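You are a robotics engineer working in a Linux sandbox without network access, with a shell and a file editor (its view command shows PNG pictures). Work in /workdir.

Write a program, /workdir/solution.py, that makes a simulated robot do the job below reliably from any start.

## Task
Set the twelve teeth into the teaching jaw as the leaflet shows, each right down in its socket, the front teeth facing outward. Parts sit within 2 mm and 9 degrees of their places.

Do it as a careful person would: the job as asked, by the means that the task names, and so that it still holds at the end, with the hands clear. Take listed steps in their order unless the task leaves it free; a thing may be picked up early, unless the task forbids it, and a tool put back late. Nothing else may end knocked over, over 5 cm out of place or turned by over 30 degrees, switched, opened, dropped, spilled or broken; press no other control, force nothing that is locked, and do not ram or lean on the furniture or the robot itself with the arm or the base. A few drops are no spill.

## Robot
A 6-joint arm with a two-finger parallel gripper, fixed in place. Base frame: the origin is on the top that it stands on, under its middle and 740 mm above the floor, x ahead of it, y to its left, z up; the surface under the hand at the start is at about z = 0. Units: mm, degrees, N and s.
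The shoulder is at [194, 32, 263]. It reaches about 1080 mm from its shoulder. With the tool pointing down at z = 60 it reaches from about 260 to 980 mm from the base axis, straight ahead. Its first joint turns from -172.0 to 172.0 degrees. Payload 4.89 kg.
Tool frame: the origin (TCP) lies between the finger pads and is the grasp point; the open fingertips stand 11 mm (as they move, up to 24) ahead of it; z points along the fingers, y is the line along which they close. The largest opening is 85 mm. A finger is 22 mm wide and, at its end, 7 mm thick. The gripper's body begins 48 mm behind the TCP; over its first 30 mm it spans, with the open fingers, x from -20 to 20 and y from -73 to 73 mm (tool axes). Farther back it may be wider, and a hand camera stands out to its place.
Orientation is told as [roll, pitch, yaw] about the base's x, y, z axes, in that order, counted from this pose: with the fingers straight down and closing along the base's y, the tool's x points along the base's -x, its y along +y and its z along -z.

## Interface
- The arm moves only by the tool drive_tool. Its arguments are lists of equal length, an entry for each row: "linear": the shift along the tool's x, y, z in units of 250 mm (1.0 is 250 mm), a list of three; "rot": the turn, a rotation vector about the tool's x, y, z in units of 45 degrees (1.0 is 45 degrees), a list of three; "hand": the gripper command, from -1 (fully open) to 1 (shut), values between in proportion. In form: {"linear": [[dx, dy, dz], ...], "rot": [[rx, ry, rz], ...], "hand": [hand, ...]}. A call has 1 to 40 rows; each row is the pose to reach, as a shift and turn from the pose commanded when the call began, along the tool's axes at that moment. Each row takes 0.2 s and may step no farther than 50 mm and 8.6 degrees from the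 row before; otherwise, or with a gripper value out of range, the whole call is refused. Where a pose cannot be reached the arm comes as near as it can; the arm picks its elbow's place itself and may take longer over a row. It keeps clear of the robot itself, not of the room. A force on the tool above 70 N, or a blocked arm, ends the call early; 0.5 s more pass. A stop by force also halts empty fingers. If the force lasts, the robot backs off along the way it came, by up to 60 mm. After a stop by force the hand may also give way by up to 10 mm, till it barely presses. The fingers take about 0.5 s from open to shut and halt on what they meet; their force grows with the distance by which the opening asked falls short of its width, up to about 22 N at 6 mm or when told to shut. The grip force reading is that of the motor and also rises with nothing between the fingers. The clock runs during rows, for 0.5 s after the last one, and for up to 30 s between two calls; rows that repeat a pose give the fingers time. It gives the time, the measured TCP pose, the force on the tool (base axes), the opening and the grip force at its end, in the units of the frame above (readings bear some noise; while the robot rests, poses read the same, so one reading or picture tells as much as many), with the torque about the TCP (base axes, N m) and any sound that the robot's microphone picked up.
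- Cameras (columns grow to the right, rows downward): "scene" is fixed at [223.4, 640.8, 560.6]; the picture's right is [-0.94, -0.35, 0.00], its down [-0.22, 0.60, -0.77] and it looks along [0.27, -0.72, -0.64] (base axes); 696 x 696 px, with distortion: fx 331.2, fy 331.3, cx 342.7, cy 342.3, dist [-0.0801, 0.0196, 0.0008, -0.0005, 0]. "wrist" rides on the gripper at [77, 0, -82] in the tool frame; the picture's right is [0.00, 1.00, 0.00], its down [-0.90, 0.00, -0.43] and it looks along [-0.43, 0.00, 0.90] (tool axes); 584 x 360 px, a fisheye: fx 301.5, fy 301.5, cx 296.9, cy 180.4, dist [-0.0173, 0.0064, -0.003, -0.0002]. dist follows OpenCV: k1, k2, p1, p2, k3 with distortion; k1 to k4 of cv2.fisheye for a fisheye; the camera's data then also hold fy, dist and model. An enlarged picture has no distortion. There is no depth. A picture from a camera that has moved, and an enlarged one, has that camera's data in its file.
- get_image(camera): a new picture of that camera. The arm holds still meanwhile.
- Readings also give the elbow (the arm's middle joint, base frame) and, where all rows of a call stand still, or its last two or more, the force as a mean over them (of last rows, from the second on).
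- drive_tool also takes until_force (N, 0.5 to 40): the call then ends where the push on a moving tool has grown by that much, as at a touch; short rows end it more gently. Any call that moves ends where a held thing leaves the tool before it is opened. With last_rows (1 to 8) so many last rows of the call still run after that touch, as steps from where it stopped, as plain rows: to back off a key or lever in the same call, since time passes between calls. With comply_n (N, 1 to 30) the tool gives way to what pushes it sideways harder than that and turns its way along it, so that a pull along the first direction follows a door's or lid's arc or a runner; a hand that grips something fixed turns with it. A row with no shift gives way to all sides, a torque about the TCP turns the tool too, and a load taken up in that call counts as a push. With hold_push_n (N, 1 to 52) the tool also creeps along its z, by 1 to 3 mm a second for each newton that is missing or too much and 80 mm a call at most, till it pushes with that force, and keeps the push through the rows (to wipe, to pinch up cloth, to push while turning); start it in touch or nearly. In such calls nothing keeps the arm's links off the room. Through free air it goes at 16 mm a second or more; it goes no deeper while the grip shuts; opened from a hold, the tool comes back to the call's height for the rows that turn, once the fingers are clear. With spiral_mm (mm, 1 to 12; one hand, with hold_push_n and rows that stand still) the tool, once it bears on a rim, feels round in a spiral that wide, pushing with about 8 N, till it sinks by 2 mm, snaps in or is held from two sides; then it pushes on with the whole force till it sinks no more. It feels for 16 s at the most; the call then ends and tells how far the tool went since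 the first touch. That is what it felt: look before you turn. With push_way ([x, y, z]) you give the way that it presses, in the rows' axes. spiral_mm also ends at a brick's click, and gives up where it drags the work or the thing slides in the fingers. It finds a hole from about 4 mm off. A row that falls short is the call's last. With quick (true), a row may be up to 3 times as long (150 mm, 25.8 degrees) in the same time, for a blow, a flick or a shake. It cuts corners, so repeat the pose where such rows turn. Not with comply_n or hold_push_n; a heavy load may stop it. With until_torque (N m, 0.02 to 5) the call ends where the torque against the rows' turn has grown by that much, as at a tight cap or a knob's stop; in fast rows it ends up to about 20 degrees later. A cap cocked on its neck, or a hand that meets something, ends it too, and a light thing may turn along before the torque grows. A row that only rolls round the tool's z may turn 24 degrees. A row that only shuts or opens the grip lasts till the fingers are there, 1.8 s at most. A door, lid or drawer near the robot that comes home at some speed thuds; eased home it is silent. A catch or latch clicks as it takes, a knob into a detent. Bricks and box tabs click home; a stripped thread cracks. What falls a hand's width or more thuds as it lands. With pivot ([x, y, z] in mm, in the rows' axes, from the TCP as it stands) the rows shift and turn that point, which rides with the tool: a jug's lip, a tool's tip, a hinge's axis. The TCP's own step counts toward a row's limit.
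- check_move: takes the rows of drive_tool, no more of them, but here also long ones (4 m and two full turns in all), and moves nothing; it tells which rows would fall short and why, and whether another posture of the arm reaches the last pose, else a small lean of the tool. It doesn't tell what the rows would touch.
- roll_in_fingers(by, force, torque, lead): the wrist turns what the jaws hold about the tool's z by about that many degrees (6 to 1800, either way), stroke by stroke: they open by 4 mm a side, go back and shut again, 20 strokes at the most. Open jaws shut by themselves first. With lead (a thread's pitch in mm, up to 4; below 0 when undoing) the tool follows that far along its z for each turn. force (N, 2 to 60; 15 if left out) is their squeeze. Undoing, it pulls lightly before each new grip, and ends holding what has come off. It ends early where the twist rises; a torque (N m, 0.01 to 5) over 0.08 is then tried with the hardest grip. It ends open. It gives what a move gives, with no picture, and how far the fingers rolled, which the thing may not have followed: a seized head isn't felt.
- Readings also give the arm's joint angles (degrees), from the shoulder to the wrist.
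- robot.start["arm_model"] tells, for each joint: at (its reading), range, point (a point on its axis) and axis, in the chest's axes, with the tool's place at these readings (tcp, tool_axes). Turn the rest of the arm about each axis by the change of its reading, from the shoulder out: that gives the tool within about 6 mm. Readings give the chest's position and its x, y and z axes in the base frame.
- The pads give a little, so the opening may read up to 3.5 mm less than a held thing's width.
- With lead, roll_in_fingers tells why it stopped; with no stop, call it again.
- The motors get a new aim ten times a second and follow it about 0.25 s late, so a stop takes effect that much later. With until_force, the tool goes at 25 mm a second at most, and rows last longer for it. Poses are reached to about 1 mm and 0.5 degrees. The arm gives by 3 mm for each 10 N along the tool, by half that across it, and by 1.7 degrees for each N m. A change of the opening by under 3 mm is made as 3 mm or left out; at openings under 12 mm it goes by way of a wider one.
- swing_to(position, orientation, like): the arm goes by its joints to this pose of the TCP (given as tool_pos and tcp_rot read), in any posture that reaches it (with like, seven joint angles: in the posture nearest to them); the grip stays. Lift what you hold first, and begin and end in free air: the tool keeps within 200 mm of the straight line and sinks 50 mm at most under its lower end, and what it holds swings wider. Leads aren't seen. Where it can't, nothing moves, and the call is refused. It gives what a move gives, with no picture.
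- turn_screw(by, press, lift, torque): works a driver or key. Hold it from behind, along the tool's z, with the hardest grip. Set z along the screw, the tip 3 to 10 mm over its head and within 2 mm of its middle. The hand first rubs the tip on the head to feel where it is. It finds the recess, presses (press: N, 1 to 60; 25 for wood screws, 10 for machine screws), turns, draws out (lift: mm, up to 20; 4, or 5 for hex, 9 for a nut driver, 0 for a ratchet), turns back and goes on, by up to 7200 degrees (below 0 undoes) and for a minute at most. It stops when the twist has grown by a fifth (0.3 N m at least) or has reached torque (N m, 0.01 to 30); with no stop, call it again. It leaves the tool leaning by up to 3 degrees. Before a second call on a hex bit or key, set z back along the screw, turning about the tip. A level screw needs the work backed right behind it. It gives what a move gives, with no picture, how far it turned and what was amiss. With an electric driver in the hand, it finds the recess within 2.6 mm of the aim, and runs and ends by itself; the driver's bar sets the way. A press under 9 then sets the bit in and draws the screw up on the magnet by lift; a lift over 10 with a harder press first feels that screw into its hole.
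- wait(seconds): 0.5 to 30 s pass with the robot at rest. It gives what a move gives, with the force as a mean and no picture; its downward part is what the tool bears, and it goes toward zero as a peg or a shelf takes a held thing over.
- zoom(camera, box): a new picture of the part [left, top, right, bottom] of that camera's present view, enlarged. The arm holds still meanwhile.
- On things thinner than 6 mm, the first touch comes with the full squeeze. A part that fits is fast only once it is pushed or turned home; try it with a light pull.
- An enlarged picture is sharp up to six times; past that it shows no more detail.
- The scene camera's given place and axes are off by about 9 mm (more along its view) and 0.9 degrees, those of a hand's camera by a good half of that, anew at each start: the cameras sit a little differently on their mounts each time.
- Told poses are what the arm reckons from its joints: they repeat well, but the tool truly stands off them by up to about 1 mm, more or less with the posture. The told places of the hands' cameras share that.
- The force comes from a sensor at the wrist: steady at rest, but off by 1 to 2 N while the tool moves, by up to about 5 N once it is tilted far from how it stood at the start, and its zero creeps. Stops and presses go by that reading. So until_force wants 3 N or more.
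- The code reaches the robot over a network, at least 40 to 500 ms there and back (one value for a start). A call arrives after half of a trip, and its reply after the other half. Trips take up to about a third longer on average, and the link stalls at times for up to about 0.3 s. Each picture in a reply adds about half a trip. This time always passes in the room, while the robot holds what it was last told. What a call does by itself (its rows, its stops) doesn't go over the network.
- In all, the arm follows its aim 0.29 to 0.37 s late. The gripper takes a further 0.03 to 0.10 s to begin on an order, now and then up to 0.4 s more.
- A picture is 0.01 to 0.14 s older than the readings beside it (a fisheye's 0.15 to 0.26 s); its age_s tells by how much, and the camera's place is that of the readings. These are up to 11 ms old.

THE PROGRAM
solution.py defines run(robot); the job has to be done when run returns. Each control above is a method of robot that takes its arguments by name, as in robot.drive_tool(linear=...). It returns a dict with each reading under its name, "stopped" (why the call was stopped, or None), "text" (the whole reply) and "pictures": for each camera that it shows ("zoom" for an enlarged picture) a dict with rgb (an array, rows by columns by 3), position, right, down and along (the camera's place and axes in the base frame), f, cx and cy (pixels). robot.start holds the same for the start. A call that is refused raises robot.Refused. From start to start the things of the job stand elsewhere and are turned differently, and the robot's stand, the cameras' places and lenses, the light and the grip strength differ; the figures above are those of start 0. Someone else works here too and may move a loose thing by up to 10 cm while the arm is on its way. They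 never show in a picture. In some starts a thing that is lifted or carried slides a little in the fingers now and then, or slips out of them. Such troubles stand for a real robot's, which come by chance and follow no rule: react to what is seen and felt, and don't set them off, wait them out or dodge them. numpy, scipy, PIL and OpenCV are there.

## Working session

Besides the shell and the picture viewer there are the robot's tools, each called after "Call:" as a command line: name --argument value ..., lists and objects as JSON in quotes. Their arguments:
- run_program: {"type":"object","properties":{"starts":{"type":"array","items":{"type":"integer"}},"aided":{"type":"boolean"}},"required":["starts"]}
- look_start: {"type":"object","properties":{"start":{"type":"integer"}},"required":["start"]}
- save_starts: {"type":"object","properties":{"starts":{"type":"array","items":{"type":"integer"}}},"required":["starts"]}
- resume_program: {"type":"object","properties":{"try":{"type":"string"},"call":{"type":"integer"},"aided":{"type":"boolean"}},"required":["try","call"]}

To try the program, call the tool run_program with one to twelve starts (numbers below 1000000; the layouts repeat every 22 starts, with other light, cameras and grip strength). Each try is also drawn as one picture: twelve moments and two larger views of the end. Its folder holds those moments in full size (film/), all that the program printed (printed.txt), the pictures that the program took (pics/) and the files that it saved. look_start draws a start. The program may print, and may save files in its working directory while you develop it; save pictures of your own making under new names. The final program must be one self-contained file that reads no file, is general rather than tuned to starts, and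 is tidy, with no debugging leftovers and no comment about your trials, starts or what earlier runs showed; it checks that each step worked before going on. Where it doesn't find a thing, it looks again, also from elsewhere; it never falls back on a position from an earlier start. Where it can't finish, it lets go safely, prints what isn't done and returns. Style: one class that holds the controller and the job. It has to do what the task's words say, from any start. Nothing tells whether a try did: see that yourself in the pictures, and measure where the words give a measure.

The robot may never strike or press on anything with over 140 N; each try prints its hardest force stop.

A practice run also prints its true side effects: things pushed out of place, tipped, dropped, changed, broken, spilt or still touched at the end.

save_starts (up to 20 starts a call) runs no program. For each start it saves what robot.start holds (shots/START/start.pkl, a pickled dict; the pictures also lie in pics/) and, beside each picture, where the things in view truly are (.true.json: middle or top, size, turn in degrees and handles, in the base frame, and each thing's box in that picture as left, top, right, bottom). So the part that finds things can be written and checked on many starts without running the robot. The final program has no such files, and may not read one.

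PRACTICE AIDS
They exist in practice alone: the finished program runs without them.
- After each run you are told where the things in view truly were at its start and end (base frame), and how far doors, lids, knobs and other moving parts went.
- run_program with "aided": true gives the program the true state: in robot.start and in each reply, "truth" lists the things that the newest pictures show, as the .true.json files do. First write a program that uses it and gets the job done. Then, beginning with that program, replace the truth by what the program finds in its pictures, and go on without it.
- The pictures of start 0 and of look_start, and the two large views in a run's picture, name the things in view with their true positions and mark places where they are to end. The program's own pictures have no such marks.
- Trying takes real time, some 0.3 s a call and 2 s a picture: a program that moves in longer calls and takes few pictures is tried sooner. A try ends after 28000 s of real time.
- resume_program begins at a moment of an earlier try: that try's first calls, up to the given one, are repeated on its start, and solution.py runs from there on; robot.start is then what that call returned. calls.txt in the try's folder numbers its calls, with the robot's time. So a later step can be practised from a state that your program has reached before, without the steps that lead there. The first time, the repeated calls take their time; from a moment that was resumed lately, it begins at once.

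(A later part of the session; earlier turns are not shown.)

Call:
run_program --starts '[500,501,502,503,504,505,506,507,508,509,510]' --aided false

```text
start 500: the program ran to its end; ended at 1010 s after 401 calls; force stops 0; side effects: none; picture: runs/047_start500/film.png
truly, at the start (base frame, mm): teaching jaw middle [526.0, -104.0, 43.0], turned 178.0 degrees; model incisor middle [906.0, -219.0, 24.0], turned -15.0 degrees; model incisor middle [788.0, -248.0, 36.0], turned 84.0 degrees; model incisor middle [688.0, -23.0, 6.0], turned -112.0 degrees; model incisor middle [789.0, -45.0, 24.0], turned -112.0 degrees; model canine middle [506.0, -347.0, 27.0], turned 59.0 degrees; model canine middle [561.0, -264.0, 39.0], turned -132.0 degrees; model premolar middle [606.0, -295.0, 22.0], turned 16.0 degrees; model premolar middle [673.0, -245.0, 34.0], turned 99.0 degrees; model premolar middle [331.0, -319.0, 22.0], turned 62.0 degrees; model premolar middle [169.0, -336.0, 22.0], turned 73.0 degrees; model molar middle [856.0, -72.0, 34.0], turned -129.0 degrees; model molar middle [251.0, -303.0, 34.0], turned -100.0 degrees; leaflet middle [556.0, -492.0, 133.0], turned -176.0 degrees; tooth board middle [534.0, -178.0, 14.0], turned -176.0 degrees
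truly, at the end (base frame, mm): teaching jaw middle [526.0, -104.0, 43.0], turned 178.0 degrees; model incisor middle [501.0, -48.0, 54.0], turned -139.0 degrees; model incisor middle [518.0, -39.0, 54.0], turned -169.0 degrees; model incisor middle [554.0, -50.0, 54.0], turned 134.0 degrees; model incisor middle [538.0, -40.0, 54.0], turned 165.0 degrees; model canine middle [566.0, -67.0, 57.0], turned 119.0 degrees; model canine middle [487.0, -65.0, 57.0], turned -124.0 degrees; model premolar middle [467.0, -106.0, 52.0], turned -112.0 degrees; model premolar middle [576.0, -88.0, 52.0], turned 111.0 degrees; model premolar middle [476.0, -85.0, 52.0], turned -116.0 degrees; model premolar middle [584.0, -111.0, 52.0], turned 107.0 degrees; model molar middle [592.0, -139.0, 52.0], turned -76.0 degrees; model molar middle [457.0, -134.0, 52.0], turned -109.0 degrees; tooth board middle [534.0, -178.0, 14.0], turned -176.0 degrees

start 501: the program ran to its end; ended at 1458 s after 539 calls; force stops 0; side effects: none; picture: runs/047_start501/film.png
truly, at the start (base frame, mm): teaching jaw middle [461.0, -459.0, 43.0], turned 118.0 degrees; model incisor middle [602.0, -689.0, 8.0], turned -57.0 degrees; model incisor middle [359.0, -720.0, 36.0], turned 97.0 degrees; model incisor middle [341.0, -622.0, 36.0], turned 50.0 degrees; model incisor middle [436.0, -801.0, 24.0], turned 101.0 degrees; model canine middle [208.0, -124.0, 27.0], turned -20.0 degrees; model canine middle [275.0, -367.0, 39.0], turned -73.0 degrees; model premolar middle [265.0, -201.0, 35.0], turned 54.0 degrees; model premolar middle [505.0, -804.0, 8.0], turned -106.0 degrees; model premolar middle [258.0, -388.0, 10.0], turned 45.0 degrees; model premolar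 middle [252.0, -252.0, 35.0], turned 106.0 degrees; model molar middle [545.0, -635.0, 34.0], turned 2.0 degrees; model molar middle [450.0, -181.0, 34.0], turned 89.0 degrees; tooth board middle [407.0, -462.0, 14.0], turned 104.0 degrees; leaflet middle [139.0, -471.0, 133.0], turned 104.0 degrees
truly, at the end (base frame, mm): teaching jaw middle [462.0, -459.0, 43.0], turned 118.0 degrees; model incisor middle [513.0, -420.0, 54.0], turned 133.0 degrees; model incisor middle [522.0, -437.0, 54.0], turned 105.0 degrees; model incisor middle [522.0, -457.0, 54.0], turned 74.0 degrees; model incisor middle [497.0, -410.0, 54.0], turned 161.0 degrees; model canine middle [514.0, -476.0, 57.0], turned 58.0 degrees; model canine middle [476.0, -406.0, 57.0], turned 176.0 degrees; model premolar middle [486.0, -513.0, 53.0], turned -132.0 degrees; model premolar middle [501.0, -495.0, 53.0], turned -128.0 degrees; model premolar middle [453.0, -407.0, 53.0], turned -175.0 degrees; model premolar middle [430.0, -410.0, 53.0], turned -171.0 degrees; model molar middle [465.0, -534.0, 52.0], turned -135.0 degrees; model molar middle [401.0, -415.0, 52.0], turned -167.0 degrees; tooth board middle [407.0, -462.0, 14.0], turned 104.0 degrees; leaflet middle [139.0, -471.0, 133.0], turned 104.0 degrees
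Trouble: the arm stopped on its way: stopped in row 10: the held thing left the tool; the commanded pose is now the measured one.

start 502: the program ran to its end; ended at 1 s after 1 calls; force stops 0; side effects: none; picture: runs/047_start502/film.png
truly, at the start (base frame, mm): teaching jaw middle [143.0, 580.0, 43.0], turned 143.0 degrees; model incisor middle [-50.0, 502.0, 24.0], turned -11.0 degrees; model incisor middle [107.0, 269.0, 24.0], turned 2.0 degrees; model incisor middle [60.0, 450.0, 36.0], turned 93.0 degrees; model incisor middle [10.0, 193.0, 24.0], turned -85.0 degrees; model canine middle [113.0, 755.0, 9.0], turned 5.0 degrees; model canine middle [322.0, 574.0, 27.0], turned -62.0 degrees; model premolar middle [369.0, 720.0, 34.0], turned -60.0 degrees; model premolar middle [-150.0, 374.0, 8.0], turned -37.0 degrees; model premolar middle [284.0, 837.0, 34.0], turned -143.0 degrees; model premolar middle [95.0, 348.0, 34.0], turned -15.0 degrees; model molar middle [-49.0, 418.0, 34.0], turned 10.0 degrees; model molar middle [192.0, 862.0, 14.0], turned -32.0 degrees; leaflet middle [-137.0, 664.0, 133.0], turned 52.0 degrees
truly, at the end (base frame, mm): teaching jaw middle [143.0, 580.0, 43.0], turned 143.0 degrees; model incisor middle [-50.0, 502.0, 24.0], turned -11.0 degrees; model incisor middle [107.0, 269.0, 24.0], turned 2.0 degrees; model incisor middle [60.0, 450.0, 36.0], turned 93.0 degrees; model incisor middle [10.0, 193.0, 24.0], turned -85.0 degrees; model canine middle [113.0, 755.0, 9.0], turned 5.0 degrees; model canine middle [322.0, 574.0, 27.0], turned -62.0 degrees; model premolar middle [369.0, 720.0, 34.0], turned -60.0 degrees; model premolar middle [-150.0, 374.0, 8.0], turned -37.0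 degrees; model premolar middle [284.0, 837.0, 34.0], turned -143.0 degrees; model premolar middle [95.0, 348.0, 34.0], turned -15.0 degrees; model molar middle [-49.0, 418.0, 34.0], turned 10.0 degrees; model molar middle [192.0, 862.0, 14.0], turned -32.0 degrees; leaflet middle [-137.0, 664.0, 133.0], turned 52.0 degrees
Trouble: the arm stopped on its way: it fell short.
Not done, not right in their sockets: molar, molar, premolar, premolar, premolar, premolar, canine, canine, incisor, incisor, incisor, incisor.

start 503: the program ran to its end; ended at 2107 s after 823 calls; force stops 0; side effects: arch incisor on the floor; picture: runs/047_start503/film.png
truly, at the start (base frame, mm): teaching jaw middle [324.0, -475.0, 43.0], turned 100.0 degrees; model incisor middle [367.0, -846.0, 24.0], turned -173.0 degrees; model incisor middle [250.0, -688.0, 36.0], turned -168.0 degrees; model incisor middle [326.0, -816.0, 24.0], turned 101.0 degrees; model incisor middle [498.0, -686.0, 6.0], turned -82.0 degrees; model canine middle [174.0, -195.0, 39.0], turned 44.0 degrees; model canine middle [443.0, -394.0, 27.0], turned 107.0 degrees; model premolar middle [182.0, -132.0, 22.0], turned 136.0 degrees; model premolar middle [470.0, -566.0, 22.0], turned 174.0 degrees; model premolar middle [180.0, -417.0, 22.0], turned 83.0 degrees; model premolar middle [150.0, -263.0, 22.0], turned -109.0 degrees; model molar middle [455.0, -659.0, 34.0], turned -81.0 degrees; model molar middle [401.0, -178.0, 22.0], turned 128.0 degrees; leaflet middle [50.0, -570.0, 133.0], turned 104.0 degrees; tooth board middle [322.0, -475.0, 14.0], turned 100.0 degrees
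truly, at the end (base frame, mm): teaching jaw middle [324.0, -475.0, 43.0], turned 100.0 degrees; model incisor middle [373.0, -439.0, 54.0], turned 144.0 degrees; model incisor middle [386.0, -454.0, 54.0], turned 114.0 degrees; model incisor middle [389.0, -473.0, 54.0], turned 87.0 degrees; model incisor middle [1189.0, -348.0, -734.0], turned 109.0 degrees; model canine middle [369.0, -507.0, 57.0], turned 43.0 degrees; model canine middle [354.0, -429.0, 57.0], turned 159.0 degrees; model premolar middle [331.0, -533.0, 52.0], turned -148.0 degrees; model premolar middle [333.0, -423.0, 52.0], turned 167.0 degrees; model premolar middle [310.0, -418.0, 52.0], turned -9.0 degrees; model premolar middle [351.0, -521.0, 52.0], turned -145.0 degrees; model molar middle [305.0, -547.0, 52.0], turned -154.0 degrees; model molar middle [281.0, -414.0, 52.0], turned 175.0 degrees; leaflet middle [50.0, -570.0, 133.0], turned 104.0 degrees; tooth board middle [322.0, -475.0, 14.0], turned 100.0 degrees
Trouble: the arm stopped on its way: stopped in row 11: the held thing left the tool; the commanded pose is now the measured one.
Not done, not right in their sockets: incisor.

start 504: the program ran to its end; ended at 1118 s after 431 calls; force stops 0; side effects: none; picture: runs/047_start504/film.png
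truly, at the start (base frame, mm): teaching jaw middle [443.0, -385.0, 43.0], turned -20.0 degrees; model incisor middle [441.0, -520.0, 24.0], turned 75.0 degrees; model incisor middle [765.0, -504.0, 24.0], turned 27.0 degrees; model incisor middle [818.0, -473.0, 24.0], turned -65.0 degrees; model incisor middle [662.0, -324.0, 24.0], turned 143.0 degrees; model canine middle [296.0, -275.0, 39.0], turned -163.0 degrees; model canine middle [193.0, -506.0, 10.0], turned -11.0 degrees; model premolar middle [273.0, -394.0, 34.0], turned 166.0 degrees; model premolar middle [802.0, -533.0, 22.0], turned 31.0 degrees; model premolar middle [96.0, -328.0, 22.0], turned -130.0 degrees; model premolar middle [267.0, -449.0, 34.0], turned -5.0 degrees; model molar middle [686.0, -322.0, 13.0], turned 156.0 degrees; model molar middle [248.0, -241.0, 34.0], turned -60.0 degrees
truly, at the end (base frame, mm): teaching jaw middle [443.0, -385.0, 43.0], turned -20.0 degrees; model incisor middle [412.0, -441.0, 54.0], turned -34.0 degrees; model incisor middle [430.0, -448.0, 54.0], turned -6.0 degrees; model incisor middle [399.0, -426.0, 54.0], turned -63.0 degrees; model incisor middle [449.0, -445.0, 54.0], turned 23.0 degrees; model canine middle [467.0, -434.0, 57.0], turned 38.0 degrees; model canine middle [393.0, -407.0, 57.0], turned -79.0 degrees; model premolar middle [390.0, -384.0, 52.0], turned 94.0 degrees; model premolar middle [500.0, -401.0, 52.0], turned 50.0 degrees; model premolar middle [390.0, -360.0, 52.0], turned -91.0 degrees; model premolar middle [484.0, -418.0, 52.0], turned 46.0 degrees; model molar middle [392.0, -331.0, 52.0], turned -94.0 degrees; model molar middle [518.0, -378.0, 52.0], turned 54.0 degrees; tooth board middle [443.0, -399.0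, 14.0], turned 166.0 degrees

start 505: the program ran to its end; ended at 1198 s after 440 calls; force stops 0; side effects: none; picture: runs/047_start505/film.png
truly, at the start (base frame, mm): teaching jaw middle [504.0, -232.0, 43.0], turned 125.0 degrees; model incisor middle [849.0, -302.0, 24.0], turned 81.0 degrees; model incisor middle [805.0, -437.0, 24.0], turned -91.0 degrees; model incisor middle [809.0, -195.0, 24.0], turned -129.0 degrees; model incisor middle [744.0, -445.0, 24.0], turned -174.0 degrees; model canine middle [292.0, -195.0, 39.0], turned 50.0 degrees; model canine middle [276.0, -374.0, 39.0], turned -17.0 degrees; model premolar middle [238.0, -420.0, 22.0], turned -38.0 degrees; model premolar middle [495.0, -426.0, 22.0], turned 42.0 degrees; model premolar middle [378.0, -416.0, 22.0], turned -165.0 degrees; model premolar middle [165.0, -310.0, 34.0], turned 141.0 degrees; model molar middle [858.0, -321.0, 14.0], turned -173.0 degrees; model molar middle [108.0, -385.0, 14.0], turned -159.0 degrees; leaflet middle [426.0, -563.0, 133.0], turned 178.0 degrees; tooth board middle [495.0, -300.0, 14.0], turned 176.0 degrees
truly, at the end (base frame, mm): teaching jaw middle [504.0, -232.0, 43.0], turned 125.0 degrees; model incisor middle [533.0, -179.0, 54.0], turned 169.0 degrees; model incisor middle [562.0, -203.0, 54.0], turned 112.0 degrees; model incisor middle [551.0, -187.0, 54.0], turned 138.0 degrees; model incisor middle [564.0, -222.0, 54.0], turned 83.0 degrees; model canine middle [557.0, -242.0, 57.0], turned 67.0 degrees; model canine middle [512.0, -178.0, 57.0], turned -176.0 degrees; model premolar middle [534.0, -282.0, 52.0], turned -125.0 degrees; model premolar middle [467.0, -187.0, 52.0], turned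 -164.0 degrees; model premolar middle [547.0, -263.0, 52.0], turned 59.0 degrees; model premolar middle [489.0, -181.0, 52.0], turned 13.0 degrees; model molar middle [516.0, -305.0, 52.0], turned 51.0 degrees; model molar middle [439.0, -196.0, 52.0], turned -161.0 degrees; tooth board middle [495.0, -300.0, 14.0], turned 176.0 degrees

start 506: the program ran to its end; ended at 1159 s after 426 calls; force stops 0; side effects: none; picture: runs/047_start506/film.png
truly, at the start (base frame, mm): teaching jaw middle [587.0, -146.0, 43.0], turned -166.0 degrees; model incisor middle [751.0, -189.0, 36.0], turned -64.0 degrees; model incisor middle [939.0, -183.0, 24.0], turned 94.0 degrees; model incisor middle [904.0, 49.0, 24.0], turned -58.0 degrees; model incisor middle [938.0, -117.0, 24.0], turned -146.0 degrees; model canine middle [277.0, -133.0, 39.0], turned 178.0 degrees; model canine middle [441.0, -30.0, 9.0], turned 62.0 degrees; model premolar middle [575.0, 6.0, 22.0], turned 80.0 degrees; model premolar middle [799.0, -3.0, 34.0], turned 135.0 degrees; model premolar middle [366.0, -314.0, 34.0], turned -121.0 degrees; model premolar middle [171.0, -233.0, 8.0], turned 173.0 degrees; model molar middle [793.0, -230.0, 22.0], turned -177.0 degrees; model molar middle [448.0, -293.0, 34.0], turned -29.0 degrees; tooth board middle [588.0, -149.0, 14.0], turned -166.0 degrees; leaflet middle [699.0, -396.0, 133.0], turned -164.0 degrees
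truly, at the end (base frame, mm): teaching jaw middle [587.0, -146.0, 43.0], turned -166.0 degrees; model incisor middle [599.0, -87.0, 54.0], turned 151.0 degrees; model incisor middle [562.0, -86.0, 54.0], turned -152.0 degrees; model incisor middle [581.0, -82.0, 54.0], turned -179.0 degrees; model incisor middle [548.0, -100.0, 54.0], turned -122.0 degrees; model canine middle [616.0, -100.0, 57.0], turned 135.0 degrees; model canine middle [539.0, -119.0, 57.0], turned -107.0 degrees; model premolar middle [531.0, -165.0, 52.0], turned -95.0 degrees; model premolar middle [534.0, -142.0, 52.0], turned 80.0 degrees; model premolar middle [645.0, -136.0, 52.0], turned -56.0 degrees; model premolar middle [631.0, -117.0, 52.0], turned 128.0 degrees; model molar middle [530.0, -194.0, 52.0], turned 88.0 degrees; model molar middle [660.0, -161.0, 52.0], turned -60.0 degrees; tooth board middle [588.0, -149.0, 14.0], turned -166.0 degrees; leaflet middle [699.0, -396.0, 133.0], turned -164.0 degrees

start 507: the program ran to its end; ended at 1236 s after 450 calls; force stops 0; side effects: none; picture: runs/047_start507/film.png
truly, at the start (base frame, mm): teaching jaw middle [427.0, -299.0, 43.0], turned 171.0 degrees; model incisor middle [804.0, -435.0, 24.0], turned -107.0 degrees; model incisor middle [697.0, -430.0, 36.0], turned 146.0 degrees; model incisor middle [744.0, -266.0, 36.0], turned -74.0 degrees; model incisor middle [644.0, -209.0, 24.0], turned -70.0 degrees; model canine middle [81.0, -292.0, 27.0], turned -122.0 degrees; model canine middle [338.0, -414.0, 27.0], turned 3.0 degrees; model premolar middle [200.0, -180.0, 34.0], turned 23.0 degrees; model premolar middle [831.0, -332.0, 22.0], turned -100.0 degrees; model premolar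 middle [142.0, -370.0, 34.0], turned 104.0 degrees; model premolar middle [255.0, -199.0, 34.0], turned -151.0 degrees; model molar middle [561.0, -150.0, 22.0], turned -11.0 degrees; model molar middle [238.0, -407.0, 17.0], turned -36.0 degrees
truly, at the end (base frame, mm): teaching jaw middle [427.0, -299.0, 43.0], turned 171.0 degrees; model incisor middle [409.0, -241.0, 54.0], turned -145.0 degrees; model incisor middle [445.0, -237.0, 54.0], turned 158.0 degrees; model incisor middle [427.0, -234.0, 54.0], turned -175.0 degrees; model incisor middle [461.0, -249.0, 54.0], turned 128.0 degrees; model canine middle [471.0, -267.0, 57.0], turned 113.0 degrees; model canine middle [393.0, -256.0, 57.0], turned -130.0 degrees; model premolar middle [484.0, -312.0, 52.0], turned -79.0 degrees; model premolar middle [479.0, -289.0, 52.0], turned 106.0 degrees; model premolar middle [368.0, -294.0, 52.0], turned 62.0 degrees; model premolar middle [379.0, -274.0, 52.0], turned -123.0 degrees; model molar middle [355.0, -321.0, 52.0], turned 65.0 degrees; model molar middle [489.0, -341.0, 52.0], turned -82.0 degrees; tooth board middle [426.0, -302.0, 14.0], turned 171.0 degrees; leaflet middle [421.0, -559.0, 133.0], turned 169.0 degrees

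start 508: the program ran to its end; ended at 1049 s after 405 calls; force stops 0; side effects: arch incisor is still touched; picture: runs/047_start508/film.png
truly, at the start (base frame, mm): teaching jaw middle [577.0, -262.0, 43.0], turned 165.0 degrees; model incisor middle [834.0, -385.0, 6.0], turned 44.0 degrees; model incisor middle [647.0, -102.0, 36.0], turned -1.0 degrees; model incisor middle [937.0, -136.0, 24.0], turned 113.0 degrees; model incisor middle [737.0, -82.0, 36.0], turned -3.0 degrees; model canine middle [242.0, -315.0, 27.0], turned 94.0 degrees; model canine middle [659.0, -63.0, 27.0], turned 90.0 degrees; model premolar middle [275.0, -370.0, 22.0], turned -166.0 degrees; model premolar middle [850.0, -97.0, 34.0], turned 130.0 degrees; model premolar middle [213.0, -265.0, 22.0], turned 53.0 degrees; model premolar middle [378.0, -307.0, 34.0], turned 33.0 degrees; model molar middle [801.0, -49.0, 22.0], turned 160.0 degrees; model molar middle [334.0, -110.0, 22.0], turned 90.0 degrees
truly, at the end (base frame, mm): teaching jaw middle [577.0, -262.0, 43.0], turned 165.0 degrees; model incisor middle [863.0, -363.0, 102.0], turned -154.0 degrees; model incisor middle [603.0, -203.0, 54.0], turned 151.0 degrees; model incisor middle [584.0, -198.0, 54.0], turned 178.0 degrees; model incisor middle [617.0, -217.0, 54.0], turned 123.0 degrees; model canine middle [549.0, -216.0, 57.0], turned -136.0 degrees; model canine middle [625.0, -236.0, 57.0], turned 107.0 degrees; model premolar middle [519.0, -251.0, 52.0], turned 56.0 degrees; model premolar middle [633.0, -282.0, 52.0], turned 95.0 degrees; model premolar middle [630.0, -259.0, 52.0], turned 99.0 degrees; model premolar middle [534.0, -233.0, 52.0], turned -129.0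 degrees; model molar middle [503.0, -276.0, 52.0], turned -121.0 degrees; model molar middle [634.0, -311.0, 52.0], turned -89.0 degrees; leaflet middle [606.0, -499.0, 133.0], turned -173.0 degrees; tooth board middle [570.0, -208.0, 14.0], turned -173.0 degrees
ra cannot be brought into place.
Trouble: the hand camera cannot be brought into place.
Trouble: the hand camera cannot be brought into place.
Trouble: the hand camera cannot be brought into place.
Trouble: the hand camera cannot be brought into place.
Trouble: the hand camera cannot be brought into place.
Trouble: the hand camera cannot be brought into place.
Trouble: the hand camera cannot be brought into place.
Trouble: the hand camera cannot be brought into place.
Trouble: the hand camera cannot be brought into place.
Trouble: the hand camera cannot be brought into place.
Trouble: the hand camera cannot be brought into place.
Trouble: the hand camera cannot be brought into place.
Trouble: the hand camera cannot be brought into place.
Trouble: the hand camera cannot be brought into place.
Trouble: the hand camera cannot be brought into place.
Trouble: the hand camera cannot be brought into place.
Trouble: the hand camera cannot be brought into place.
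Trouble: the hand camera cannot be brought into place.
Trouble: the hand camera cannot be brought into place.
Trouble: the hand camera cannot be brought into place.
Trouble: the hand camera cannot be brought into place.
Trouble: the hand camera cannot be brought into place.
Trouble: the hand camera cannot be brought into place.
Trouble: the hand camera cannot be brought into place.
Trouble: the hand camera cannot be brought into place.
Trouble: the hand camera cannot be brought into place.
Trouble: the hand camera cannot be brought into place.
Trouble: the hand camera cannot be brought into place.
Trouble: the hand camera cannot be brought into place.
Trouble: the hand camera cannot be brought into place.
Trouble: the hand camera cannot be brought into place.
Trouble: the hand camera cannot be brought into place.
Trouble: the hand camera cannot be brought into place.
Trouble: the hand camera cannot be brought into place.
Trouble: the hand camera cannot be brought into place.
Trouble: the hand camera cannot be brought into place.
Trouble: the hand camera cannot be brought into place.
Trouble: the hand camera cannot be brought into place.
Trouble: the hand camera cannot be brought into place.
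Trouble: the hand camera cannot be brought into place.
Trouble: the hand camera cannot be brought into place.
Trouble: the hand camera cannot be brought into place.
Trouble: the hand camera cannot be brought into place.
Trouble: the hand camera cannot be brought into place.
Not done, not right in their sockets: incisor.

start 509: the program ran to its end; ended at 1245 s after 490 calls; force stops 0; side effects: none; picture: runs/047_start509/film.png
truly, at the start (base frame, mm): teaching jaw middle [204.0, -466.0, 43.0], turned -72.0 degrees; model incisor middle [168.0, -269.0, 36.0], turned -84.0 degrees; model incisor middle [401.0, -366.0, 24.0], turned 34.0 degrees; model incisor middle [352.0, -233.0, 36.0], turned 172.0 degrees; model incisor middle [337.0, -279.0, 36.0], turned 0.0 degrees; model canine middle [407.0, -705.0, 9.0], turned -72.0 degrees; model canine middle [322.0, -834.0, 27.0], turned -44.0 degrees; model premolar middle [371.0, -419.0, 34.0], turned -177.0 degrees; model premolar middle [172.0, -231.0, 34.0], turned -80.0 degrees; model premolar middle [404.0, -539.0, 22.0], turned -133.0 degrees; model premolar middle [138.0, -665.0, 8.0], turned -106.0 degrees; model molar middle [169.0, -88.0, 13.0], turned 34.0 degrees; model molar middle [395.0, -767.0, 22.0], turned 0.0 degrees; leaflet middle [544.0, -543.0, 133.0], turned -91.0 degrees; tooth board middle [263.0, -459.0, 14.0], turned -89.0 degrees
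truly, at the end (base frame, mm): teaching jaw middle [204.0, -466.0, 43.0], turned -72.0 degrees; model incisor middle [146.0, -495.0, 54.0], turned -57.0 degrees; model incisor middle [140.0, -476.0, 54.0], turned -85.0 degrees; model incisor middle [160.0, -508.0, 54.0], turned -28.0 degrees; model incisor middle [143.0, -458.0, 54.0], turned -115.0 degrees; model canine middle [156.0, -440.0, 57.0], turned -130.0 degrees; model canine middle [180.0, -515.0, 57.0], turned -13.0 degrees; model premolar middle [190.0, -408.0, 52.0], turned 38.0 degrees; model premolar middle [226.0, -520.0, 52.0], turned 179.0 degrees; model premolar middle [203.0, -519.0, 52.0], turned -5.0 degrees; model premolar middle [172.0, -423.0, 52.0], turned -138.0 degrees; model molar middle [213.0, -391.0, 52.0], turned -145.0 degrees; model molar middle [255.0, -520.0, 52.0], turned 2.0 degrees; tooth board middle [263.0, -459.0, 14.0], turned -89.0 degrees; leaflet middle [544.0, -543.0, 133.0], turned -91.0 degrees

start 510: the program ran to its end; ended at 1215 s after 440 calls; force stops 0; side effects: none; picture: runs/047_start510/film.png
truly, at the start (base frame, mm): teaching jaw middle [576.0, -146.0, 43.0], turned -166.0 degrees; model incisor middle [451.0, 32.0, 24.0], turned -118.0 degrees; model incisor middle [471.0, -10.0, 36.0], turned 82.0 degrees; model incisor middle [852.0, 54.0, 24.0], turned 4.0 degrees; model incisor middle [666.0, 95.0, 6.0], turned -22.0 degrees; model canine middle [209.0, -237.0, 27.0], turned 26.0 degrees; model canine middle [536.0, 36.0, 39.0], turned 67.0 degrees; model premolar middle [641.0, 12.0, 34.0], turned 59.0 degrees; model premolar middle [907.0, -82.0, 22.0], turned -123.0 degrees; model premolar middle [558.0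, -24.0, 34.0], turned 178.0 degrees; model premolar middle [188.0, -201.0, 22.0], turned 87.0 degrees; model molar middle [812.0, -108.0, 34.0], turned 84.0 degrees; model molar middle [264.0, -306.0, 13.0], turned 23.0 degrees; leaflet middle [565.0, -367.0, 133.0], turned -166.0 degrees; tooth board middle [537.0, -78.0, 14.0], turned -166.0 degrees
truly, at the end (base frame, mm): teaching jaw middle [576.0, -146.0, 43.0], turned -166.0 degrees; model incisor middle [551.0, -86.0, 54.0], turned -153.0 degrees; model incisor middle [570.0, -82.0, 54.0], turned -178.0 degrees; model incisor middle [537.0, -100.0, 54.0], turned -122.0 degrees; model incisor middle [588.0, -87.0, 54.0], turned 152.0 degrees; model canine middle [605.0, -99.0, 57.0], turned 136.0 degrees; model canine middle [528.0, -119.0, 57.0], turned -107.0 degrees; model premolar middle [621.0, -117.0, 52.0], turned 128.0 degrees; model premolar middle [520.0, -165.0, 52.0], turned 86.0 degrees; model premolar middle [634.0, -135.0, 52.0], turned 124.0 degrees; model premolar middle [523.0, -142.0, 52.0], turned -99.0 degrees; model molar middle [519.0, -194.0, 52.0], turned -92.0 degrees; model molar middle [649.0, -161.0, 52.0], turned -59.0 degrees; leaflet middle [565.0, -367.0, 133.0], turned -166.0 degrees; tooth board middle [537.0, -78.0, 14.0], turned -166.0 degrees
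```

```bash
cd /workdir; cat runs/047_start502/calls.txt | cut -c1-1500; ls runs/047_start502 runs/047_start502/pics; echo; tail -25 runs/047_start508/calls.txt | cut -c1-300; head -5 runs/047_start508/printed.txt; grep -n "left the tool" runs/047_start503/calls.txt | cut -c1-400
```

```text
1 0.9 s drive_tool
runs/047_start502:
calls.txt
film
film.png
pics
printed.txt
solution.py

runs/047_start502/pics:
000_scene.json
000_scene.png
000_wrist.json
000_wrist.png

381 936.9 s zoom
382 940.8 s drive_tool
383 942.2 s drive_tool
384 945.1 s drive_tool
385 949.9 s drive_tool
386 953.1 s drive_tool
387 953.2 s zoom
388 956.2 s drive_tool
389 956.3 s zoom
390 960.2 s drive_tool
391 961.7 s drive_tool
392 963.9 s drive_tool
393 964.0 s zoom
394 968.2 s drive_tool
395 968.3 s zoom
396 1003.1 s drive_tool
397 1007.8 s drive_tool
398 1009.2 s drive_tool
399 1009.3 s zoom
400 1014.0 s drive_tool
401 1015.3 s drive_tool
402 1016.8 s drive_tool
403 1019.9 s drive_tool
404 1021.9 s drive_tool
405 1049.0 s drive_tool
Trouble: the arm stopped on its way: stopped in row 15: the held thing left the tool; the commanded pose is now the measured one.
Trouble: there is no free way for the arm.
Trouble: the hand camera cannot be brought into place.
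Trouble: the hand camera cannot be brought into place.
Trouble: the hand camera cannot be brought into place.
```

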